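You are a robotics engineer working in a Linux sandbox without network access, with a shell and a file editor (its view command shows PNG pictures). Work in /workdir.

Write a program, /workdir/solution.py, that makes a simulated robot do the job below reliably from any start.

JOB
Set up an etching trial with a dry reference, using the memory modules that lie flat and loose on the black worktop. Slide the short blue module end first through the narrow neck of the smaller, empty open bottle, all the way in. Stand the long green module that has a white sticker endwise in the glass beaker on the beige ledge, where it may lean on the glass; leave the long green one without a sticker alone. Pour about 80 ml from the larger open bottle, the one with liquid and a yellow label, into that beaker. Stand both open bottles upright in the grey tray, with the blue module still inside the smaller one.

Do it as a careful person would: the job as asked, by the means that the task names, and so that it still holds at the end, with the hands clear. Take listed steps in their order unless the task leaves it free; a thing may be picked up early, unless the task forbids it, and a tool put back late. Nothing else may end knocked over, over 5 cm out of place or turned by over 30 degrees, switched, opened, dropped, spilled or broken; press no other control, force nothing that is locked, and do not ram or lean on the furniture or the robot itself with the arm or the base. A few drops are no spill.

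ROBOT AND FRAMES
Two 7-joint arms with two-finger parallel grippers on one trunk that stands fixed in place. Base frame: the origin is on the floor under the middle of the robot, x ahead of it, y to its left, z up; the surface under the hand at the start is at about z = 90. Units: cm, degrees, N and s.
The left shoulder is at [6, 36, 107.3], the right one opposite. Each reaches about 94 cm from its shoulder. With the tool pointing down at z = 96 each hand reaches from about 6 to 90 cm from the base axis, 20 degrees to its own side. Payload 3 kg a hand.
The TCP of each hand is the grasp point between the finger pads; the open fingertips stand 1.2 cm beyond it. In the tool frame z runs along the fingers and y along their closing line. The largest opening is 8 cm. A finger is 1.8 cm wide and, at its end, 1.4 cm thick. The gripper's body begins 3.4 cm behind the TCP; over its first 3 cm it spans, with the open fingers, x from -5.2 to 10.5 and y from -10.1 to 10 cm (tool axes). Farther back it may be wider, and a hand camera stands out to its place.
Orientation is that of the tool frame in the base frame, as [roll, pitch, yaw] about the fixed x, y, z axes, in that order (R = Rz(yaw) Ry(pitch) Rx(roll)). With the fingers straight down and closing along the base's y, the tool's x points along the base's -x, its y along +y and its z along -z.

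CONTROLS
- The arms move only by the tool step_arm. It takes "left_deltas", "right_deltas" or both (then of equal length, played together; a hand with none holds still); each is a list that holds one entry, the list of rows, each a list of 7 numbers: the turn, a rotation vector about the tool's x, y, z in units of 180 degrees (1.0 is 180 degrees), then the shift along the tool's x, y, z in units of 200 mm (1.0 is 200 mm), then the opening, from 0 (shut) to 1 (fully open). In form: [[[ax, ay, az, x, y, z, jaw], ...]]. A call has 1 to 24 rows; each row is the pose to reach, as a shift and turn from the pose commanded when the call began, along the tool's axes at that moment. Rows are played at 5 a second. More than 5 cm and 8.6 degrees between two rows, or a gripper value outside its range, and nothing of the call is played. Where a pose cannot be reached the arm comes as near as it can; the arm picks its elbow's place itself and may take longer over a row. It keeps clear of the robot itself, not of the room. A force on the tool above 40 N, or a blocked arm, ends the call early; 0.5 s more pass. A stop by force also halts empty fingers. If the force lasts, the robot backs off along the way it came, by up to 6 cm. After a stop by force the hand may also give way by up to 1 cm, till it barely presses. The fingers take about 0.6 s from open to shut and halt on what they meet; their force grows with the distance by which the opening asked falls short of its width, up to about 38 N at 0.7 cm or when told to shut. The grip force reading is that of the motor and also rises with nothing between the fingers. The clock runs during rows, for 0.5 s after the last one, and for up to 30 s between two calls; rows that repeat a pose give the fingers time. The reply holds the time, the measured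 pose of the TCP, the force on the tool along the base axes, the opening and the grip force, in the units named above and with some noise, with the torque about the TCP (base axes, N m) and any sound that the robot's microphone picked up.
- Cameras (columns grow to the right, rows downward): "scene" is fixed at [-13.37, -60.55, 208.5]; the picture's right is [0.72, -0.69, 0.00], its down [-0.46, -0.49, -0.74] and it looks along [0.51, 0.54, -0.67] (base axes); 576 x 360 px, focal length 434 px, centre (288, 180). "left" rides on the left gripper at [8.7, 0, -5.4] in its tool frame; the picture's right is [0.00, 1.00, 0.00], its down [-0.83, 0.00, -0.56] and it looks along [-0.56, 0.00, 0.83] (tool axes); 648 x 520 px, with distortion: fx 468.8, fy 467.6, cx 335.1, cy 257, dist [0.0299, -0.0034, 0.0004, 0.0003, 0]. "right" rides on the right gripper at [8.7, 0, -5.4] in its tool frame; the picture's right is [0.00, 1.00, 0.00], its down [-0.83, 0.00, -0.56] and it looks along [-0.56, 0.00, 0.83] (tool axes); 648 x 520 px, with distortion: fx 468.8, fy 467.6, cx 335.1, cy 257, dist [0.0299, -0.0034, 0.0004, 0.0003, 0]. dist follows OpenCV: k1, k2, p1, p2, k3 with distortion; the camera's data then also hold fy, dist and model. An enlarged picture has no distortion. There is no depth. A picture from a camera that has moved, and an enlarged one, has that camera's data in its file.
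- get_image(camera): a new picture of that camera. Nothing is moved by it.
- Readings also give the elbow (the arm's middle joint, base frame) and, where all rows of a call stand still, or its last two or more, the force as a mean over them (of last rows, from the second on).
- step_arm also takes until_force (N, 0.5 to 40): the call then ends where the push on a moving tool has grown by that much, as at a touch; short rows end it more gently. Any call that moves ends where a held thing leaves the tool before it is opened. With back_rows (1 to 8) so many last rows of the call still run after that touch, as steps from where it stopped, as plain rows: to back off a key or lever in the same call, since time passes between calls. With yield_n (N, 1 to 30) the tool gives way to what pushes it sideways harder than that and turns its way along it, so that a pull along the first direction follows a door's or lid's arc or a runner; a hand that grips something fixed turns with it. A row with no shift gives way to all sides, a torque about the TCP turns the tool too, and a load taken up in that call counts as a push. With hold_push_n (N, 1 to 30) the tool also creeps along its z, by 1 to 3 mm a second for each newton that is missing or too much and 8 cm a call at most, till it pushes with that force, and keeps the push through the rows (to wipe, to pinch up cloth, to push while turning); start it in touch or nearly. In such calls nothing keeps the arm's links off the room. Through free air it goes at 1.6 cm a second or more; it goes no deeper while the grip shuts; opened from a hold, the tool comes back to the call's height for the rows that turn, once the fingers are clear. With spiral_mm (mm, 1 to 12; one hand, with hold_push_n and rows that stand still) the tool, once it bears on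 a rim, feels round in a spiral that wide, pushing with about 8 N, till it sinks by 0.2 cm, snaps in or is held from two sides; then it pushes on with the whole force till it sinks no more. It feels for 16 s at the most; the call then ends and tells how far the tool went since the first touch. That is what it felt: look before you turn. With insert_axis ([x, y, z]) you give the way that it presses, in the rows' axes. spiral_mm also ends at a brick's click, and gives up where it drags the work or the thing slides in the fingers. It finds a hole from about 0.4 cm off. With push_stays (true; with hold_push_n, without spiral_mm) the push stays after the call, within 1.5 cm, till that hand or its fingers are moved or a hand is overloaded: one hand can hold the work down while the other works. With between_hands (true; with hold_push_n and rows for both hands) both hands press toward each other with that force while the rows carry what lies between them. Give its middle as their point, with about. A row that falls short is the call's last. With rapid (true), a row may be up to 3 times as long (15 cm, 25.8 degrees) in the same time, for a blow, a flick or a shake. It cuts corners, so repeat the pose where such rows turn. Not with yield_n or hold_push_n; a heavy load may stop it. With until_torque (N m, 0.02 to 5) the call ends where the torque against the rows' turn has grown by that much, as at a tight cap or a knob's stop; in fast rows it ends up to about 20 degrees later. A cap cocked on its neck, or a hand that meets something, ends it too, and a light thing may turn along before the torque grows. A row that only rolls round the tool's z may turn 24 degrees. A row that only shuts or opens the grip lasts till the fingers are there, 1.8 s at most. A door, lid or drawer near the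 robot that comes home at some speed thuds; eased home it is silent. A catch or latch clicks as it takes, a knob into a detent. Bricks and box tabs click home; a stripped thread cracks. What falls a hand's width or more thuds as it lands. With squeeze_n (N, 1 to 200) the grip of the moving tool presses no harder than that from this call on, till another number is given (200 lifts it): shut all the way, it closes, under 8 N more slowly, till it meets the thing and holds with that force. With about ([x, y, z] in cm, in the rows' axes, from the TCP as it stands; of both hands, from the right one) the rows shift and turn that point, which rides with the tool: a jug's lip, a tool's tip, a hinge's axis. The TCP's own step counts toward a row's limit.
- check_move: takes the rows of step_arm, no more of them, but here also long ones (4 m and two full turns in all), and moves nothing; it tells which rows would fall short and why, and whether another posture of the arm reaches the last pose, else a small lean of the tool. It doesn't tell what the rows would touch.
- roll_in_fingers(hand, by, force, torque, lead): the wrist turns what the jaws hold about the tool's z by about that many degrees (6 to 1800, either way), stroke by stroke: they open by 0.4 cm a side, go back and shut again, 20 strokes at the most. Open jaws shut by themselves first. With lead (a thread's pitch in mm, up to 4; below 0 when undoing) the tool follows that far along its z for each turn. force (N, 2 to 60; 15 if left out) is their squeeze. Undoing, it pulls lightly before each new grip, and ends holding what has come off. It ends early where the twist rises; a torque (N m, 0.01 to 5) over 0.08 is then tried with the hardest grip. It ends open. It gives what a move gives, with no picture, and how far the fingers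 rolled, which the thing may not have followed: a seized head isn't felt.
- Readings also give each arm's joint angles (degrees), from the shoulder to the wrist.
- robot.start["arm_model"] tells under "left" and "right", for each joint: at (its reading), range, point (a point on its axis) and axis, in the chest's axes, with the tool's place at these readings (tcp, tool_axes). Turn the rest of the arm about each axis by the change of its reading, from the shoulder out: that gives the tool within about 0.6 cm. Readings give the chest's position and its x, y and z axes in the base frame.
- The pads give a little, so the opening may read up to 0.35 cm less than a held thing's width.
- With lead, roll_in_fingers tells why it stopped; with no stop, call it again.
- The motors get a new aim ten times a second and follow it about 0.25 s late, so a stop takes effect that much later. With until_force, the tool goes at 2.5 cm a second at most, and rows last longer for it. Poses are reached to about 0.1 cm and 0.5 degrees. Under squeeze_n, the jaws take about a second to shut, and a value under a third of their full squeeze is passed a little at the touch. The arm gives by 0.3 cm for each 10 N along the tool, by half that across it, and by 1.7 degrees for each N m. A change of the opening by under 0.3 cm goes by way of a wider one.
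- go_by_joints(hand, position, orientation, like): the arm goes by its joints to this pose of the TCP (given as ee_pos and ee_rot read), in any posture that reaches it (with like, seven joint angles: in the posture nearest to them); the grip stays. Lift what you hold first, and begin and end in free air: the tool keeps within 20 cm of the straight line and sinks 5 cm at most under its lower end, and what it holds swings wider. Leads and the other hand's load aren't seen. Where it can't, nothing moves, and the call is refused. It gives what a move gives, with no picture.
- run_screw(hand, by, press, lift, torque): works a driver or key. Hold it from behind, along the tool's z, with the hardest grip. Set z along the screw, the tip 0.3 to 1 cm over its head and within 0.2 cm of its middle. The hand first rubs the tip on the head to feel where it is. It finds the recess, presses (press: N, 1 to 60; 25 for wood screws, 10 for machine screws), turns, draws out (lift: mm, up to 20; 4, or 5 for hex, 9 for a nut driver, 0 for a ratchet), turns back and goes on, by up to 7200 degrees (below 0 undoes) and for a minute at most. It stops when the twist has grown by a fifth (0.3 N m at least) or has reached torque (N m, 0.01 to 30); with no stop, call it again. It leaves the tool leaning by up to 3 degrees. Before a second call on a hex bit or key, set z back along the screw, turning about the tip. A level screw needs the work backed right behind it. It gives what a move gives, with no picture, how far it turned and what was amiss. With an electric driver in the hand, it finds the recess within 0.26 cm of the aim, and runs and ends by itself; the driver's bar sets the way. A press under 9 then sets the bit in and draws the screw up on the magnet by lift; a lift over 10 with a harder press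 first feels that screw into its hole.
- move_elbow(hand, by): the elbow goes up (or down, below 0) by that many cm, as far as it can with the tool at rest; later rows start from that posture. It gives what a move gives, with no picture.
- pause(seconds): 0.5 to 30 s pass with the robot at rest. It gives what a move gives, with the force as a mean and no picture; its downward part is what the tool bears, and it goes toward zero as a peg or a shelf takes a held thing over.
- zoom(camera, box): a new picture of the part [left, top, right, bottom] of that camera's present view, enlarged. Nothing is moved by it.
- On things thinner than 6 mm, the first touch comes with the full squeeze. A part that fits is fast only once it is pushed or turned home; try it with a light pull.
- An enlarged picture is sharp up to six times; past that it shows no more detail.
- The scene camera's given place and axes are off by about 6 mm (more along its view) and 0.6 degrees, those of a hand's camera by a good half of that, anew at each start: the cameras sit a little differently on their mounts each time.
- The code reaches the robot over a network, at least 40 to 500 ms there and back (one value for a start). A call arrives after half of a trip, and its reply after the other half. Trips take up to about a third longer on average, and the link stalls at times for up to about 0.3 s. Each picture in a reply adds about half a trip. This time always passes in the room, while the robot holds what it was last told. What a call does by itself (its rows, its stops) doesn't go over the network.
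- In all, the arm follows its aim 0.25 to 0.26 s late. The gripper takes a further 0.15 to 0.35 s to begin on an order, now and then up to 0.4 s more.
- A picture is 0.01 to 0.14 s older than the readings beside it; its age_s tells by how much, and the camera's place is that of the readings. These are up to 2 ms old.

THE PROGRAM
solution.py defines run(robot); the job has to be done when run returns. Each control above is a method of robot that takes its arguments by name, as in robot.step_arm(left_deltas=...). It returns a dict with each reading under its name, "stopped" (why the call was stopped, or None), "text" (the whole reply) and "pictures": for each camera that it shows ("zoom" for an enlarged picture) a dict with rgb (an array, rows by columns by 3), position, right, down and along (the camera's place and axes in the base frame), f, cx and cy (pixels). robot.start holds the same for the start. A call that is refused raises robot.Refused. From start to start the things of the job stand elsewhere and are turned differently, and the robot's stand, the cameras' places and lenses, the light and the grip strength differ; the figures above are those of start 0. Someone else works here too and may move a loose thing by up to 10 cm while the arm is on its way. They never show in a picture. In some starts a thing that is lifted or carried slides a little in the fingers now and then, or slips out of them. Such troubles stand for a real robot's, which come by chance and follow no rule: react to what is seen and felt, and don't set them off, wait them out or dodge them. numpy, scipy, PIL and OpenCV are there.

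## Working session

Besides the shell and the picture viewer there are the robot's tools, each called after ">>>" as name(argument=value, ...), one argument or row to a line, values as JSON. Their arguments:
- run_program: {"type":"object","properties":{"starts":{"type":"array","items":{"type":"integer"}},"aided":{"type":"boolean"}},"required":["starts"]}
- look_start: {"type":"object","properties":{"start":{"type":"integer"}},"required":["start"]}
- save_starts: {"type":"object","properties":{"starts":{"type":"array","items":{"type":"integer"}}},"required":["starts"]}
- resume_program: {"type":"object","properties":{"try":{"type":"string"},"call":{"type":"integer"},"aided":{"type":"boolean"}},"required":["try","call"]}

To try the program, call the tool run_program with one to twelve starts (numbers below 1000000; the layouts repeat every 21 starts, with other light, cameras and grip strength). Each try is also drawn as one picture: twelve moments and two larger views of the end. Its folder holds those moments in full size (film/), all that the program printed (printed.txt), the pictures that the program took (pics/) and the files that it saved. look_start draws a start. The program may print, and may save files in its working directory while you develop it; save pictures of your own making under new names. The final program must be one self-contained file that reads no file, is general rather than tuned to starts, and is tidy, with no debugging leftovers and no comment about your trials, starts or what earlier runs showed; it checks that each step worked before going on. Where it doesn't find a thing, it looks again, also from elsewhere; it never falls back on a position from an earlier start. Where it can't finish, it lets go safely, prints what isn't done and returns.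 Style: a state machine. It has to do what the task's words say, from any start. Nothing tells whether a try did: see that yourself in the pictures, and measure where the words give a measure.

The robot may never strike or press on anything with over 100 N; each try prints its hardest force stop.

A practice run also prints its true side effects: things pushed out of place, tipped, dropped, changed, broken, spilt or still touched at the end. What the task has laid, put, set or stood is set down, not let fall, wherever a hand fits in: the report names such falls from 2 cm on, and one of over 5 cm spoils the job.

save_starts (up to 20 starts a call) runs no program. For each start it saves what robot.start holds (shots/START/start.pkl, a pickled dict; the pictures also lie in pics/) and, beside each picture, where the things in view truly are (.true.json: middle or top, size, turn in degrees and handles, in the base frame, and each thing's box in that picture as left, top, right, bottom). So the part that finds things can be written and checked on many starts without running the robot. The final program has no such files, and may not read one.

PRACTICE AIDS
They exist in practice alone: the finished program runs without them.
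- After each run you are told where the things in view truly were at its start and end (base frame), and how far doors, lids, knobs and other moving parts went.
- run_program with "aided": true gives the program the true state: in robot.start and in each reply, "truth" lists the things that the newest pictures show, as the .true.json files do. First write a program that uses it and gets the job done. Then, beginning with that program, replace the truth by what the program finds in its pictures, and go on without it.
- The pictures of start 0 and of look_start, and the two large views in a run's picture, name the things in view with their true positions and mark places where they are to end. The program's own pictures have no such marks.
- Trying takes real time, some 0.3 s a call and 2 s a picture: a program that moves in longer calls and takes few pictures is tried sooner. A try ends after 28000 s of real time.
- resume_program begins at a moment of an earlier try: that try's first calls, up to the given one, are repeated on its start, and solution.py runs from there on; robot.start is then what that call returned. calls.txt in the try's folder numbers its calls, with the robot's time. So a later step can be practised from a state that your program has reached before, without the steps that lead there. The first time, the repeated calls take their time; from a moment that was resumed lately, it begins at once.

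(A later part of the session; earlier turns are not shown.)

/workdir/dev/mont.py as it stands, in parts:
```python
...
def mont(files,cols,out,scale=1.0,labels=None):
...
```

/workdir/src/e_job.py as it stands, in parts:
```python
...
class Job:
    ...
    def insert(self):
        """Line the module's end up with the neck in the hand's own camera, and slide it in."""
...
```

```bash
cd /workdir; cat src/a_core.py src/d_eye.py
```

```text
"""Set up an etching trial: two memory modules, a measured pour, two bottles into the tray.

The class Job, at the end, is the state machine. It rests on a model of the arms and the room, by
which every move is planned, and on edge patterns of the things, by which the hand cameras find them.
Units are cm and degrees. Poses are 4 x 4 matrices in the robot's base frame.
"""
from collections import Counter, namedtuple
from enum import Enum, auto
from functools import reduce
from itertools import islice, product

import cv2
import numpy as np
from scipy import ndimage
from scipy.spatial.distance import cdist
from scipy.spatial.transform import Rotation

UP = np.array([0.0, 0.0, 1.0])
TABLE = 90.0
FULL_OPENING = 8.0
FINGER_TIP, FINGER_HALF_WIDTH = 1.2, 0.9

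# Glassware: overall height and radius, and the height of the shoulder and radius of the neck.
# "sample" is the small bottle, "etchant" the large one.
Glass = namedtuple("Glass", "height radius shoulder neck")
GLASS = {"sample": Glass(9.35, 2.8, 5.6, 2.03), "etchant": Glass(13.7, 3.6, 9.6, 2.03),
         "beaker": Glass(9.5, 3.6, 9.5, 3.6)}
BOTTLES = ("sample", "etchant")
GLASS_FLOOR = 0.4
BODY_GRASP = 7.0   # the height at which the large bottle is held to pour
TRAY = np.array([19.5, 12.9, 3.2])
# Length, width and thickness. "green" is the long module with the sticker, "plain" the one without.
MODULES = {"blue": np.array([6.76, 3.0, 0.3]), "green": np.array([13.33, 3.15, 0.3]),
           "plain": np.array([13.33, 3.0, 0.2])}
TURNED_OVER = np.diag([-1.0, 1.0, -1.0, 1.0])


class Trouble(Exception):
    """A step did not work; the state machine decides how to go on."""


class PoorGrip(Trouble):
    """What is held has to be put down and taken anew."""


# ---------------------------------------------------------------- geometry

def unit(v):
    return np.asarray(v, float) / np.linalg.norm(v)


def heading(degrees):
    return np.array([np.cos(np.radians(degrees)), np.sin(np.radians(degrees)), 0.0])


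def bearing(v):
    return np.degrees(np.arctan2(v[1], v[0]))


def slope(towards, degrees):
    """The unit vector that rises by that angle over a heading."""
    return heading(towards) * np.cos(np.radians(degrees)) + UP * np.sin(np.radians(degrees))


def wrap(degrees):
    return (degrees + 180) % 360 - 180


def pose(rotation=np.eye(3), position=(0, 0, 0)):
    T = np.eye(4)
    T[:3, :3], T[:3, 3] = rotation, position
    return T


def spin(axis, degrees):
    return Rotation.from_rotvec(unit(axis) * np.radians(degrees)).as_matrix()


def axes(z, x_hint):
    y = unit(np.cross(z, x_hint))
    return np.column_stack([np.cross(y, unit(z)), y, unit(z)])


def shifted(T, by):
    return pose(T[:3, :3], T[:3, 3] + by)


def inverse(T):
    return np.linalg.inv(T)


def apply(T, points):
    return np.asarray(points, float) @ T[:3, :3].T + T[:3, 3]


def rotation_between(A, B):
    return Rotation.from_matrix(B[:3, :3] @ A[:3, :3].T).as_rotvec()


def gap(A, B):
    """Distance and angle between two poses."""
    return np.linalg.norm(B[:3, 3] - A[:3, 3]), np.degrees(np.linalg.norm(rotation_between(A, B)))


def blend(A, B, share):
    turned = Rotation.from_rotvec(rotation_between(A, B) * share).as_matrix()
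    return pose(turned @ A[:3, :3], A[:3, 3] + share * (B[:3, 3] - A[:3, 3]))


def densify(poses, step, turn):
    """The path through the poses in steps of at most that length and angle."""
    path = [poses[0]]
    for A, B in zip(poses, poses[1:]):
        count = int(np.ceil(max(np.divide(gap(A, B), (step, turn)).max(), 1e-6)))
        path += [blend(A, B, k / count) for k in range(1, count + 1)]
    return path


def axis_turns(axis, radians):
    """Rotation matrices about a coordinate axis, one for each angle."""
    i, j = (axis + 1) % 3, (axis + 2) % 3
    R = np.zeros(np.shape(radians) + (3, 3))
    R[..., axis, axis] = 1
    R[..., i, i] = R[..., j, j] = np.cos(radians)
    R[..., j, i] = np.sin(radians)
    R[..., i, j] = -R[..., j, i]
    return R


# ---------------------------------------------------------------- pictures

class View:
    """One picture of a hand camera, with the camera's true pose and what the robot itself hides."""

    def __init__(self, picture, camera, hiding=(), arm=None):
        self.rgb, self.arm = picture["rgb"], arm
        self.camera, self.position = camera, camera[:3, 3]
        self.focal = np.array([picture["f"], picture.get("fy", picture["f"])])
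        self.centre = np.array([picture["cx"], picture["cy"]]) - 0.5
        self.distortion = picture.get("dist", np.zeros(5))
        self.blurred = {}
        self.free_depth = np.full(self.rgb.shape[:2], FAR, np.float32)
        for *centre, radius in sorted(hiding, key=lambda ball: -self.depth(ball[:3])):
            depth = self.depth(centre)
            if depth > max(radius, 0.7 * np.linalg.norm(centre - self.position)):
                cv2.circle(self.free_depth, self.project(centre).astype(int).tolist(),
                           int(radius * self.focal[0] / depth), float(depth), -1)

    def depth(self, points):
        return (points - self.position) @ self.camera[:3, 2]

    def project(self, points):
        local = (points - self.position) @ self.camera[:3, :3]
        x, y = np.moveaxis(np.clip(local[..., :2] / np.maximum(local[..., 2:], 0.1), -1, 1), -1, 0)
        k1, k2, p1, p2, k3 = self.distortion
        r = x * x + y * y
        gain = 1 + r * (k1 + r * (k2 + r * k3))
        bent = x * gain + 2 * p1 * x * y + p2 * (r + 2 * x * x), y * gain + p1 * (r + 2 * y * y) + 2 * p2 * x * y
        return np.stack(bent, -1) * self.focal + self.centre

    def pixel_size(self, point):
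        return np.linalg.norm(point - self.position) / self.focal[0]

    def levels(self, points, blur=0.6):
        """Log colour at a two-dimensional array of points; NaN where they are not seen."""
        blur = max(0.6, round(blur * 2) / 2)
        if blur not in self.blurred:
            self.blurred[blur] = np.log(cv2.GaussianBlur(self.rgb.astype(np.float32), (0, 0), blur) + 14)
        pixels = self.project(points).astype(np.float32)
        levels = cv2.remap(self.blurred[blur], pixels, None, cv2.INTER_LINEAR, borderMode=cv2.BORDER_REPLICATE)
        levels[cv2.remap(self.free_depth, pixels, None, cv2.INTER_NEAREST) < np.abs(self.depth(points))] = np.nan
        return levels


def hiding_balls(arm):
    """The other arm with its load, and an arm's own upper part and fingers: what stands in its camera's way."""
    links = arm.other.chain.balls(arm.other.posture, arm.other.balls()), arm.upper_arm(arm.posture)
    fingers = [(x, side * (arm.opening / 2 + 0.7 + max(0, -z)), z)
               for x in (-0.4, 0.3) for side in (1, -1) for z in (0.6, 0, -0.8, -1.6)]
    return np.vstack([*(np.c_[centres[0], radii * 0.9] for centres, radii in links),
                      np.c_[apply(arm.T, fingers), np.full(len(fingers), 0.75)]])


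def take_view(arm, point=None, radius=None):
    """A new picture of an arm's camera: all it sees or, enlarged, what lies within a radius of a point."""
    if point is None:
        picture = arm.robot.get_image(camera=arm.side)["pictures"][arm.side]
    else:
        whole = View(arm.lens, arm.T @ CAMERA_MOUNT @ arm.mount_error)
        size = np.array(whole.rgb.shape[1::-1])
        half = size * np.clip(radius / whole.pixel_size(point) / size[1], 1 / 12, 1 / 2)
        middle = np.clip(whole.project(point), half, size - half)
        box = np.r_[middle - half, middle + half].round().astype(int).tolist()
        picture = arm.robot.zoom(camera=arm.side, box=box)["pictures"]["zoom"]
    turn = Rotation.from_matrix(np.column_stack([picture[axis] for axis in ("right", "down", "along")]))
    return View(picture, pose(turn.as_matrix(), picture["position"]) @ arm.mount_error, hiding_balls(arm), arm)


# ---------------------------------------------------------------- what things look like

RISE, STEP, DARK_LINE = range(3)   # brighter along the normal; a change either way; darker than both sides


class Pattern:
    """Points on a thing's edges, each with a tangent, a normal and a kind of edge."""

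    def __init__(self, parts, width, contrast):
        rows = np.vstack(parts)
        self.points, self.tangents, self.normals = rows[:, 0:3], rows[:, 3:6], rows[:, 6:9]
        self.kinds = rows[:, 9].astype(int)
        self.width = width          # how far to either side of an edge its two colours are compared
        self.contrast = contrast    # the log contrast that counts as a clear edge


def line(start, end, normal, kind, spacing):
    count = max(1, round(np.linalg.norm(np.subtract(end, start)) / spacing))
    points = np.linspace(start, end, 2 * count + 1)[1::2]
    return np.c_[points, np.tile([*unit(np.subtract(end, start)), *normal, kind], (count, 1))]


def rectangle(xs, ys, z, kind, spacing, outwards=1, corner=0.0):
    sides = [line((x, ys[0] + corner, z), (x, ys[1] - corner, z), (sign * outwards, 0, 0), kind, spacing)
             for x, sign in zip(xs, (-1, 1))]
    sides += [line((xs[0] + corner, y, z), (xs[1] - corner, y, z), (0, sign * outwards, 0), kind, spacing)
              for y, sign in zip(ys, (-1, 1))]
    return np.vstack(sides)


def ring(radius, z, count, kind=DARK_LINE):
    return np.array([[*(heading(a) * radius + UP * z), *heading(a + 90), *heading(a), kind]
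                     for a in np.arange(count) * 360 / count])


def wall_rings(heights, radii):
    """The outside of a glass as a stack of rings."""
    return np.array([ring(np.interp(z, heights, radii), z, 60) for z in np.linspace(heights[0], heights[-1], 36)])


def inside(points, xs, ys):
    """How far points of a plane lie inside a rectangle."""
    return -box_distance(points[..., :2], np.array([xs[0], ys[0]]), np.array([xs[1], ys[1]]))


# Each module's dark chips and white stickers, as ranges of x and y. Its back has the chips alone.
Face = namedtuple("Face", "chips stickers")
FACES = {
    "blue": Face([((x - 0.53, x + 0.53), ys) for x in (-2.46, -0.9, 0.81, 2.45)
                  for ys in ((-1.13, -0.41), (0.05, 0.78))],
                 [((-1.17, 1.46), (-0.61, 1.02))]),
    "green": Face([((x - 0.51, x + 0.51), (-1.3, 0.88)) for x in (-5.5, -4.1, -2.7, -1.3, -0.05, 1.2, 2.6, 4.02, 5.44)],
                  [((2.84, 5.58), (-1.02, 0.6)), ((-5.91, -5.31), (-1.1, 0.7))]),
    "plain": Face([((side * x - 0.5, side * x + 0.5), (-0.62, 0.52)) for x in (1.44, 2.81, 4.17, 5.55)
                   for side in (1, -1)],
                  []),
}


def face_of(name, side):
    """A module's front (1) or back (-1)."""
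    return FACES[name] if side > 0 else FACES[name]._replace(stickers=[])


def module_pattern(name, side):
    """The board's outline, its chips where no sticker covers them, and the stickers."""
    (length, width, thickness), (chips, stickers) = MODULES[name], face_of(name, side)
    edges = np.vstack([rectangle(*chip, side * thickness / 2, RISE, 0.8) for chip in chips])
    for sticker in stickers:
        edges = edges[inside(edges, *sticker) < -0.12]
    labels = [rectangle(*sticker, thickness / 2, RISE, 0.35, -1, 0.1) for sticker in stickers]
    outline = rectangle((-length / 2, length / 2), (-width / 2, width / 2), side * 0.04, STEP, 0.6)
    return Pattern([outline, edges, *labels], 0.07, 0.35)


def module_shades(name, side, points):
    """The log brightness of a module's side at points of its plane, above that of its chips."""
    shades = np.where(points[..., 1] > MODULES[name][1] / 2 - 0.35, 0.9, 0.55)
    for areas, shade in zip(face_of(name, side), (0, 1.1)):
        for area in areas:
            shades[inside(points, *area) > 0] = shade
    return shades


def tray_pattern():
    """Both borders of the rim, at the two ends: the middle of a long side tells nothing of where along it lies."""
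    x, y = TRAY[:2] / 2
    rows = np.vstack([rectangle((inset - x, x - inset), (inset - y, y - inset), TRAY[2], kind, 1.0, corner=1)
                      for inset, kind in ((0, STEP), (0.48, RISE))])
    return Pattern([rows[np.abs(rows[:, 0]) > 4.5]], 0.14, 0.2)


def finger_pattern():
    """The borders between the open white fingers and their black pads, in the camera's frame."""
    parts = []
    for side in (1, -1):
        tip, heel, back, end = np.array([(0.9, 4.925, 0.98), (0.9, 4.952, -0.62),
                                         (0.7, 4.795, -0.62), (-0.5, 4.795, -0.62)]) * (1, side, 1)
        parts += [line(tip, heel, (0, side, 0), RISE, 0.1), line(back, end, (0, side, 0), RISE, 0.15),
                  line(tip - (0, side * 0.6, 0), tip + (0, side * 0.4, 0), (0, 0, 1), STEP, 0.2)]
    rows = np.vstack(parts)
    to_camera = inverse(CAMERA_MOUNT)
    rows[:, :3] = apply(to_camera, rows[:, :3])
    rows[:, 3:9] = (rows[:, 3:9].reshape(-1, 3) @ to_camera[:3, :3].T).reshape(-1, 6)
    return Pattern([rows], 0.04, 0.4)


PATTERNS = {
    "tray": tray_pattern(),
    "etchant": Pattern([ring(1.9, 13.7, 48)], 0.22, 0.25),
    "beaker": Pattern([ring(3.38, 9.5, 64)], 0.25, 0.25),
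    "sample": Pattern([ring(1.9, 9.35, 48)], 0.22, 0.25),
    **{name: module_pattern(name, 1) for name in MODULES},
}
# The small bottle's rim from close by.
NECK = Pattern([ring(radius, 9.35, 72, STEP) for radius in (1.77, 2.02)], 0.05, 0.25)
# A held bottle's rim, at its height over the grasp that pours: both edges, and the dark band between.
RIM_HEIGHT = GLASS["etchant"].height - BODY_GRASP
HELD_RIM = Pattern([ring(radius, RIM_HEIGHT, 48, STEP) for radius in (1.78, 2.04)], 0.04, 0.25)
HELD_BAND = Pattern([ring(1.92, RIM_HEIGHT, 72)[13:-12]], 0.18, 0.7)
BACKS = {name: module_pattern(name, -1) for name in MODULES}
WALLS = {
    "beaker": wall_rings((0.3, 9.5), (3.45, 3.45)),
    "etchant": wall_rings((0.6, 8.0, 8.8, 9.7, 10.6, 10.95, 11.2, 11.35, 13.7),
                          (3.55, 3.55, 3.4, 2.9, 2.1, 2.3, 2.3, 2.02, 2.02)),
    "sample": wall_rings((0.5, 4.9, 5.4, 5.9, 6.3, 6.6, 6.85, 7.0, 9.35),
                         (2.8, 2.8, 2.68, 2.35, 2.05, 2.3, 2.3, 2.02, 2.02)),
}


def pattern_seen(name, T, view):
    """The pattern of that side of a thing which is turned to the camera."""
    return BACKS[name] if name in MODULES and apply(inverse(T), view.position)[2] < 0 else PATTERNS[name]


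# ---------------------------------------------------------------- matching

Match = namedtuple("Match", "score pose")
FAINT = 0.25   # a change of log brightness, over a cm, that is too weak to tell of an edge


def mean_in_view(values):
    """The mean over the points that are seen; it is lowered if less than half of them are."""
    return np.nansum(values) / max(np.isfinite(values).sum(), len(values) / 2)


def edge_contrast(behind, middle, ahead, kind):
    """How strongly the three colours across an edge show that kind of edge."""
    if kind == DARK_LINE:
        contrast = np.minimum(ahead, behind) - middle
    else:
        contrast = ahead - behind if kind == RISE else np.abs(ahead - behind)
    return np.maximum(np.maximum(contrast[..., 0], contrast[..., 1]), contrast[..., 2])
< truncated lines 352-397 >
...s = points - view.position
    across = np.cross(rays, tangents)
    ways = [way / np.linalg.norm(way, axis=1, keepdims=True) for way in (across, np.cross(across, rays))]
    pixel = view.pixel_size(points.mean(0))
    cell = max(0.05, 0.7 * pixel)
    patches = points[:, None] + np.einsum("pw,wnk->npk", list(product(range(-2, 3), repeat=2)), ways) * cell
    levels = view.levels(patches, 0.5 * cell / pixel).mean(2).reshape(-1, 5, 5)
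    crosswise, lengthwise = ((np.diff(levels, axis=axis) ** 2).mean((1, 2)) / cell ** 2 for axis in (1, 2))
    return mean_in_view((crosswise - lengthwise) / (crosswise + lengthwise + FAINT ** 2))


def outline_score(name, view, T):
    """How well the outline of a standing glass shows."""
    eye, wall = view.position - T[:3, 3], WALLS[name]
    radii, heights = wall[:, 0, 0], wall[:, 0, 2]
    rays = wall[..., None, :3] - eye
    crossings = eye[:2] + rays[..., :2] * ((heights - eye[2]) / (rays[..., 2] + 1e-6))[..., None]
    outline = wall[(np.linalg.norm(crossings, axis=-1) > radii - 0.015).all(-1)]
    return runs_along(view, outline[:, :3] + T[:3, 3], outline[:, 3:6])


def best_of(matches):
    return max(matches, key=lambda match: match.score, default=Match(0, None))


def plane_grid(low, high, cell, z):
    xs, ys = np.meshgrid(np.arange(low[0], high[0], cell), np.arange(low[1], high[1], cell), indexing="ij")
    return np.dstack([xs, ys, np.full(xs.shape, z)])


def peaks(scores, yaws, places, least):
    """Matches at the highest points of a stack of score maps, one map for each yaw."""
    best = scores.max(0)
    tops = np.argwhere((best == ndimage.maximum_filter(best, 5)) & (best > least))
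    matches = [Match(best[i, j], pose(spin(UP, yaws[scores[:, i, j].argmax()]), places[i, j])) for i, j in tops]
    return sorted(matches, key=lambda match: -match.score)


def sweep_edges(pattern, view, low, high, cell, yaws=(0,)):
    """Try a standing thing's rim at every place between two corners, and at every yaw.

    What counts is whether edges run along the rim, however faint. The way they run is held
    as a complex number of twice the angle, so that it is the same for either order of colours.
    """
    margin = int(np.linalg.norm(pattern.points[:, :2], axis=1).max() / cell) + 2
    places = plane_grid(low - margin * cell, high + margin * cell, cell / 2, TABLE)
    rim = view.levels(places + UP * pattern.points[0, 2], cell / 4 / view.pixel_size(places.mean((0, 1))))
    dx, dy = np.nan_to_num(np.gradient(rim.mean(2), cell / 2))
    real, imaginary, power = (cv2.GaussianBlur(part, (0, 0), 1.1)[::2, ::2]
                              for part in (dx * dx - dy * dy, 2 * dx * dy, dx * dx + dy * dy + FAINT ** 2))
    scores = []
    for yaw in yaws:
        kernel = np.zeros((2 * margin + 1,) * 2, np.complex64)
        i, j, _ = np.round(pattern.points @ spin(UP, yaw).T / cell).astype(int).T + margin
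        np.add.at(kernel, (i, j), np.exp(2j * np.radians(bearing(pattern.normals.T) + yaw)) / len(i))
        scores.append(cv2.matchTemplate(real / power, kernel.real.copy(), cv2.TM_CCORR)
                      + cv2.matchTemplate(imaginary / power, kernel.imag.copy(), cv2.TM_CCORR))
    return peaks(np.array(scores), yaws, places[::2, ::2][margin:-margin, margin:-margin], 0.25)


def sweep_face(name, side, view, low, high):
    """Correlate a flat module's side with the picture at every place between two corners, and at every yaw."""
    cell, margin, yaws = 0.18, 39, range(0, 360, 5)
    upper = np.eye(4) if side > 0 else TURNED_OVER
    length, width, thickness = MODULES[name]
    places = plane_grid(low - margin * cell, high + margin * cell, cell, TABLE + thickness / 2 + 0.1)
    levels = view.levels(places + UP * thickness / 2, 0.5 * cell / view.pixel_size(places.mean((0, 1)))).max(2)
    levels = np.nan_to_num(levels - 4.5)
    offsets = plane_grid((-margin * cell,) * 2, ((margin + 0.5) * cell,) * 2, cell, 0)
    scores = []
    for yaw in yaws:
        local = offsets @ spin(UP, yaw) @ upper[:3, :3]
        mask = inside(local, (-length / 2, length / 2), (-width / 2, width / 2)) > 0.05
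        template = np.zeros(mask.shape)
        shades = module_shades(name, side, local[mask])
        template[mask] = (shades - shades.mean()) / shades.std()
        mean, square, likeness = (cv2.matchTemplate(image, (kernel / mask.sum()).astype(np.float32), cv2.TM_CCORR)
                                  for image, kernel in ((levels, mask), (levels ** 2, mask), (levels, template)))
        scores.append(likeness / np.sqrt(square - mean ** 2 + 0.01))
    matches = peaks(np.array(scores), yaws, places[margin:-margin, margin:-margin], 0.3)
    return [Match(score, T @ upper) for score, T in matches]


def sweep(name, side, view, low, high):
    if name in MODULES:
        return sweep_face(name, side, view, low, high)
    return sweep_edges(PATTERNS[name], view, low, high, 0.16, range(0, 180, 4) if name == "tray" else [0])


# ---------------------------------------------------------------- finding things

# The score that a match needs where the thing was last seen, and anywhere else.
SURE_AGAIN = {"tray": 0.5, "beaker": 0.42, "etchant": 0.45, "sample": 0.42, "blue": 0.75, "green": 0.8, "plain": 0.75}
SURE_ANEW = {"tray": 0.72, "beaker": 0.56, "etchant": 0.62, "sample": 0.55, "blue": 0.85, "green": 0.9, "plain": 0.85}
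LIQUID_WHITENESS = 0.15
FARTHEST_MOVE = 11.0   # of a thing between two looks


def calibrate(arm):
    """Work out from the open fingers how the camera really sits on the hand."""
    picture = arm.robot.get_image(camera=arm.side)["pictures"][arm.side]
    view, fingers = View(picture, np.eye(4)), finger_pattern()
    shifts = np.array(list(product(np.linspace(-1.2, 1.2, 25), np.linspace(-1.2, 1.2, 25), np.linspace(-2, 2, 21))))
    across = ways_across(fingers, view.position)
    behind, ahead = (view.levels(shifts[:, None] + fingers.points + side * across, 3) for side in (-0.1, 0.1))
    contrasts = np.where(fingers.kinds == RISE, *(edge_contrast(behind, None, ahead, kind) for kind in (RISE, STEP)))
    best = np.argsort(-np.nansum(np.clip(contrasts, -0.8, 0.8), 1))[:8]
    match = best_of(fit(fingers, pose(position=shift), view, (0.3, 0.3, 0.5, 0.35, 0.35, 0.35), (0.2, 0.1, 0.06))
                    for shift in shifts[best])
    if match.score > 0.8:
        arm.lens, arm.mount_error = picture, inverse(match.pose)


def find_corner(views):
    """Where the bright ledge ends at the black worktop, and that at the white wall; None if not seen."""
    cell, low = 0.25, np.array([35.0, -85.0])
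    ground = np.array([view.levels(plane_grid(low, (115, 45), cell, TABLE), 1.5)[..., 0] for view in views])

    def darkening(levels, least_length):
        drop = np.clip((levels[:, :-8] - levels[:, 8:]) / 0.7, -1, 1)
        clear = np.nansum(drop, (0, 2)) / np.maximum(np.isfinite(drop).sum((0, 2)), least_length / cell)
        near = np.arange(len(clear))[max(0, clear.argmax() - 9):clear.argmax() + 10]
        return near[clear[near] >= 0.93 * clear.max()].mean() + 4 if clear.max() > 0.5 else None

    i = darkening(ground, 30)
    j = i and darkening(ground[:, int(i) + 8:int(i) + 72, :240].transpose(0, 2, 1), 8)
    return j and low + np.array([i, j]) * cell


def middle(name, T):
    """The middle of the face or rim by which a thing is found."""
    return apply(T, PATTERNS[name].points).mean(0)


def close_view(arm, name, T, margin=3.0):
    return take_view(arm, middle(name, T), np.linalg.norm(PATTERNS[name].points[:, :2], axis=1).max() + margin)


def settle(name, view, guess):
    """Fit a thing that stands or lies near a guessed pose."""
    spread = (1, 1, 0.15, 1, 1, 5) if name in MODULES else (1, 1, 0.04, 0, 0, 5 * (name == "tray"))
    return fit(pattern_seen(name, guess, view), guess, view, spread, (0.3, 0.2, 0.15, 0.1))


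def rim_score(pattern, view, T):
    return runs_along(view, apply(T, pattern.points), pattern.tangents @ T[:3, :3].T)


def refine(name, view, guess):
    """Fit a thing near a guessed pose, and judge the fit by all that should show of it."""
    score, T = settle(name, view, guess)
    if name in GLASS:
        score = outline_score(name, view, T)
    return Match(score if name in MODULES else (score + rim_score(PATTERNS[name], view, T)) / 2, T)


def is_other_glass(name, view, room, T):
    """Whether what looks like a rim lies in line with other glassware, which is full of such rings."""
    ray = np.linspace(view.position, 2 * middle(name, T) - view.position, 200)
    return name in GLASS and any(thing_distance(other, apply(inverse(place), ray[ray[:, 2] > TABLE])).min() < -0.5
                                 for other, place in room.things.items() if other in GLASS and other != name)


def match_near(name, view, room, known, reach=FARTHEST_MOVE):
    """The best fit of a thing that stands or lies within the reach of a known pose."""
    found = [shifted(T, UP * (known - T)[2, 3])
             for _, T in sweep(name, known[2, 2], view, known[:2, 3] - reach, known[:2, 3] + reach)]
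    near = [T for T in found if gap(known, T)[0] < 2][:3]
    far = [T for T in found[:6] if gap(known, T)[0] >= 2 and not is_other_glass(name, view, room, T)][:3]
    score, T = best_of(refine(name, view, T) for T in [known] + near + far)
    if name == "tray" and T[:3, 0] @ known[:3, 0] < 0:   # its two ends look alike
        T = T @ pose(spin(UP, 180))
    return Match(score, T)


def find_near(name, view, room):
    """The pose of a thing that has been seen before, or None."""
    known = room.things[name]
    score, T = match_near(name, view, room, known)
    return T if score > (SURE_AGAIN if gap(known, T)[0] < 1 else SURE_ANEW)[name] else None


def find_neck(name, view, room):
    """The pose of the small bottle close under the hand, where only its neck is in view; or None."""
    place = room.place(name)
    across = np.cross(UP, heading(bearing(place - view.position))) * (GLASS[name].neck + 0.03)
    sides = np.array([side * across + UP * z for side in (1, -1) for z in np.arange(7.6, 9.2, 0.1)])
    score, T = best_of(Match((likeness + runs_along(view, sides + T[:3, 3], UP)) / 2, T)
                       for likeness, T in sweep_edges(NECK, view, place[:2] - 1.5, place[:2] + 1.5, 0.05)[:1])
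    return fit(NECK, T, view, (0.2, 0.2, 0.02, 0, 0, 0), (0.08, 0.06)).pose if score > 0.48 else None


def find(name, views, room):
    """The pose of a thing anywhere in the pictures, or None. Each new find is checked in an enlarged picture."""
    known = room.things.get(name)
    if known is not None:
        score, T = best_of(match_near(name, view, room, known) for view in views)
        if score > SURE_ANEW[name] and gap(known, T)[0] < 0.7 and gap(known, T)[1] < 4:
            return known
    low, high = room.corner + (-LEDGE_DEPTH, 0), room.corner + (22, 100)
    sides = (1, -1) if name in MODULES and known is not None else (1,)   # a module that has fallen may lie face down
    found = [(refine(name, view, T), view) for view, side in product(views, sides)
             for _, T in sweep(name, side, view, low, high)[:12] if not is_other_glass(name, view, room, T)]
    for (likeness, guess), view in sorted(found, key=lambda entry: -entry[0].score)[:3]:
        if likeness > 0.7 * SURE_ANEW[name]:
            close = close_view(view.arm, name, guess)
            score, T = match_near(name, close, room, guess, 2)
            if score > SURE_ANEW[name] and not is_lookalike(name, view, close, room, T):
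                return T
    return None


def is_lookalike(name, view, close, room, T):
    """The two bottles have like necks, and from above the large one's body is like the beaker."""
    if name == "beaker":
        return match_near("etchant", close, room, T, 1).score > 0.7
    return name in BOTTLES and (whiteness(view, T[:3, 3]) > LIQUID_WHITENESS) != (name == "etchant")


def whiteness(view, place):
    """How much whiter than its surroundings the inside of a bottle looks, as it does with the liquid in it."""
    around = np.array([heading(a) for a in range(0, 360, 10)])
    inner, outer = (np.nanmedian(view.levels(place + radii[:, None, None] * around + UP * z)[..., 2])
                    for radii, z in ((np.array([0.5, 1.2, 2.0]), 6), (np.array([6.0, 7.5, 9.0]), 3)))
    return inner - outer


def follow_module(name, view, expected, pivots, slides):
    """The pose of a module that may have swung about one of some points and slid along its length; None if not seen."""
    spread, reaches = (0.5, 0.2, 0.5, 2, 5, 3), (0.4, 0.25, 0.15, 0.1, 0.07)
    match = fit(pattern_seen(name, expected, view), expected, view, spread, reaches)
    if match.score < 0.9:
        starts = [expected @ pose(position=pivot) @ pose(spin((0, 1, 0), swing), (slide, 0, 0)) @ pose(position=-pivot)
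                  for pivot, swing, slide in product(apply(inverse(expected), pivots), range(-30, 31, 6), slides)]
        match = best_of(fit(pattern_seen(name, start, view), start, view, spread, reaches) for start in starts)
    return match.pose if match.score > 0.55 else None


def find_module_in_hand(arm, view):
    """The grip on a module as the hand's camera shows it."""
    arm.check_grip()
    T = follow_module(arm.grip.name, view, arm.load(), [arm.T[:3, 3]], np.arange(-1.5, 1.6, 0.5))
    if T is None:
        raise Trouble(f"the {arm.grip.name} module is not seen in the fingers")
    return Grip(arm.grip.name, inverse(arm.T) @ T)


def held_rim_score(view, T):
    return (rim_score(HELD_RIM, view, T) + mean_in_view(snap_edges(HELD_BAND, T, view, 0.1)[2])) / 2


def hangs_by_fingertips(arm, view):
    """Whether the rim of a bottle that is held by its neck shows much lower than where it was taken."""
    slides, level = np.arange(-0.3, 2.3, 0.1), GLASS[arm.grip.name].height - RIM_HEIGHT
    hold = pose(axes(UP, -arm.T[:3, 0]), apply(arm.load(), UP * level))
    scores = np.array([held_rim_score(view, shifted(hold, -UP * slide)) for slide in slides])
    return scores[slides > 1].max() > scores[slides < 0.6].max() + 0.2


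def find_bottle_in_hand(arm, view):
    """The grip on the large bottle's body as the hand's camera shows its rim; None if it has swung or slid far."""
    tool = view.camera @ inverse(CAMERA_MOUNT @ arm.mount_error)
    taken = tool @ arm.first_grip.pose
    hold = pose(axes(taken[:3, 2], tool[:3, 2]), apply(taken, UP * BODY_GRASP))
    starts = [hold @ pose(spin((0, 1, 0), swing)) @ pose(position=-UP * slide)
              for swing, slide in product(np.arange(-9, 9.1, 0.75), np.arange(-0.3, 1.3, 0.1))]
    score, T = best_of(Match(held_rim_score(view, T), T) for T in starts)
    rim = apply(fit(HELD_BAND, T, view, (0.15, 0.1, 0.2, 0.3, 1, 0), (0.15, 0.1, 0.08)).pose, UP * RIM_HEIGHT)
    if score < 0.38 or np.linalg.norm(rim - apply(hold, UP * RIM_HEIGHT)) > 1:
        return None
    axis = unit(rim - hold[:3, 3])
    return Grip("etchant", inverse(tool) @ pose(axes(axis, taken[:3, 0]), rim - axis * GLASS["etchant"].height))
```

```bash
cd /workdir; cat dev/ev.py; cat dev/mont.py; cat dev/build.sh; sed -n 205,260p runs/032_start424/calls.txt | cut -c1-120
python - <<'E'
import sys
sys.path.insert(0,'dev')
from mont import mont
d='runs/032_start424/pics/'
mont([d+n for n in ['224_zoom.png','227_zoom.png','230_zoom.png','235_right.png','243_zoom.png','248_right.png','256_zoom.png','269_zoom.png','282_zoom.png']],3,'viz/m424.png',0.7)
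E
```

```text
import sys,glob,pickle,json,time; sys.path.insert(0,'/workdir/dev')
src=''.join(open('/workdir/'+f).read() for f in 'src/a_core.py src/b_arm.py src/c_move.py src/d_eye.py'.split())
open('/tmp/eye_all.py','w').write(src); exec(compile(src,'/tmp/eye_all.py','exec'))
from data import pic,num
from mont import mont
np.set_printoptions(precision=2, suppress=True, linewidth=200)
NAMES=dict(blue='laptop memory module',green='memory module',sample='sample bottle',etchant='etchant bottle',beaker='lab beaker',tray="laptop tray",plain="plain")
def given(p): return pose(Rotation.from_matrix(np.column_stack([p[a] for a in ("right","down","along")])).as_matrix(),p["position"])
def draw(view,pats,scale=1,crop=None):
    im=cv2.resize(view.rgb[...,::-1],None,fx=scale,fy=scale,interpolation=cv2.INTER_CUBIC); allp=[]
    for pat,T in pats:
        uv=(view.project(apply(T,pat.points))+.5)*scale; allp.append(uv)
        for u in uv: cv2.circle(im,(int(u[0]*16-8),int(u[1]*16-8)),16,(0,0,255),-1,cv2.LINE_AA,4)
    if crop:
        c=np.vstack(allp).mean(0).astype(int); im=cv2.getRectSubPix(im,(crop,crop),(float(c[0]),float(c[1])))
    return im
import re,os
_cal={}
def mount_error(p):
    run=re.search(r'runs/([^/]+)',p['file']).group(1); side=side_of(p); key=(run.split('_')[1],side)
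    if key not in _cal:
        if 'mount' in p and np.abs(p['mount']-np.eye(4)).max()>0: return p['mount']
        n=key[0][5:]; f=f'/workdir/shots/{n}/start.pkl'
        v=View(pickle.load(open(f,'rb'))['pictures'][side],np.eye(4)); P=finger_pattern()
        m=max((fit(P,pose(position=(0,0,z)),v,[.3,.3,.5,.35,.35,.35],(.7,.4,.2,.1,.06)) for z in (-1,-.5,0,.5,1)),key=lambda m:m.score)
        _cal[key]=inverse(m.pose)
    return _cal[key]
def side_of(p): return p.get('side') or min(p['T'],key=lambda s:np.linalg.norm(p['T'][s][:3,3]-p['position']))
_start=pickle.load(open('/workdir/shots/0/start.pkl','rb'))
class FA:
    def __init__(s,p,side):
        s.T=p['T'][side]; s.opening=p['opening'] if side==side_of(p) else 8; s.chain=Chain(_start,side); s.side=side
        s.posture=p['q'][side] if 'q' in p else np.array([0,0,0,10,0,0,0.]); g=p.get('grips',{}).get(side); s.grip=g and Grip(*g)
    def balls(s): return tool_balls(s.opening,s.grip)
    upper_arm=Arm.upper_arm
def arm_of(p):
    side=side_of(p); a=FA(p,side); a.other=FA(p,'left' if side=='right' else 'right'); return a
def view(p,own=True): return View(p,given(p)@mount_error(p),hiding_balls(arm_of(p)))
def true_pose(p,name):
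    t=p['truth'][NAMES[name]]; c=np.array(t['centre'],float)
    if name in GLASS:
        b=heading(t['yaw'])*0
        if name=='beaker': c=c-heading(t['yaw'])*(-0.13)*0
        return pose(position=[c[0],c[1],t['foot_top_z'][0]])
    if name=='tray': return pose(spin(UP,t['yaw']),[c[0],c[1],TABLE])
    return pose(spin(UP,t['yaw']+180),c)
def true_corner(p): return np.array(p['truth']['column stand']['centre'][:2])-[98.9,21.9]+[63.2,-43.5]
import cv2,numpy as np,sys
def mont(files,cols,out,scale=1.0,labels=None):
    ims=[cv2.imread(f) if isinstance(f,str) else f for f in files]
    h=max(i.shape[0] for i in ims); w=max(i.shape[1] for i in ims)
    rows=(len(ims)+cols-1)//cols
    M=np.zeros((rows*h,cols*w,3),np.uint8)
    for k,i in enumerate(ims):
        i=i.copy()
        if labels: cv2.putText(i,str(labels[k]),(5,20),0,0.7,(0,0,255),2)
        M[k//cols*h:k//cols*h+i.shape[0],k%cols*w:k%cols*w+i.shape[1]]=i
    if scale!=1: M=cv2.resize(M,None,fx=scale,fy=scale,interpolation=cv2.INTER_AREA if scale<1 else cv2.INTER_CUBIC)
    cv2.imwrite(out,M)
if __name__=='__main__':
    for c in ['left','right','scene']:
        for j,r in enumerate([range(0,6),range(6,12),range(12,18),range(18,24)]):
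            mont([f'shots/{s}/pics/000_{c}.png' for s in r],3,f'viz/{c}{j}.png',1,list(r))
#!/bin/sh
# usage: build.sh stub|dev|final
cd /workdir
case $1 in
stub) cat src/a_core.py src/b_arm.py src/c_move.py src/d_eye.py dev/stub.py src/e_job.py dev/spy.py > solution.py;;
dev) cat src/a_core.py src/b_arm.py src/c_move.py src/d_eye.py src/e_job.py dev/spy.py > solution.py;;
final) cat src/a_core.py src/b_arm.py src/c_move.py src/d_eye.py src/e_job.py > solution.py;;
esac
python -c "import ast;ast.parse(open('solution.py').read())"; wc -l solution.py
205 503.3 s go_by_joints
206 503.4 s zoom
207 506.3 s go_by_joints
208 508.7 s go_by_joints
209 510.4 s go_by_joints
210 512.3 s go_by_joints
211 512.4 s get_image
212 515.5 s go_by_joints
213 517.3 s go_by_joints
214 517.3 s get_image
215 520.9 s go_by_joints
216 523.2 s go_by_joints
217 525.1 s go_by_joints
218 525.2 s zoom
219 528.1 s go_by_joints
220 530.3 s go_by_joints
221 533.4 s go_by_joints
222 533.4 s get_image
223 536.3 s go_by_joints
224 538.6 s go_by_joints
225 539.9 s go_by_joints
226 539.9 s get_image
227 544.4 s go_by_joints
228 546.8 s go_by_joints
229 548.5 s go_by_joints
230 548.5 s zoom
231 551.5 s go_by_joints
232 553.7 s go_by_joints
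233 556.0 s go_by_joints
234 556.0 s get_image
235 558.0 s go_by_joints
236 559.6 s go_by_joints
237 561.4 s go_by_joints
238 562.9 s go_by_joints
239 562.9 s get_image
240 566.9 s go_by_joints
241 569.5 s go_by_joints
242 570.8 s go_by_joints
243 570.8 s zoom
244 573.7 s go_by_joints
245 575.3 s go_by_joints
246 577.3 s go_by_joints
247 579.0 s go_by_joints
248 579.1 s get_image
249 581.5 s go_by_joints
250 583.3 s go_by_joints
251 583.3 s get_image
252 586.6 s go_by_joints
253 588.6 s go_by_joints
254 591.1 s go_by_joints
255 591.1 s zoom
256 593.8 s go_by_joints
257 596.1 s go_by_joints
258 598.4 s go_by_joints
259 598.4 s get_image
260 600.9 s go_by_joints
```

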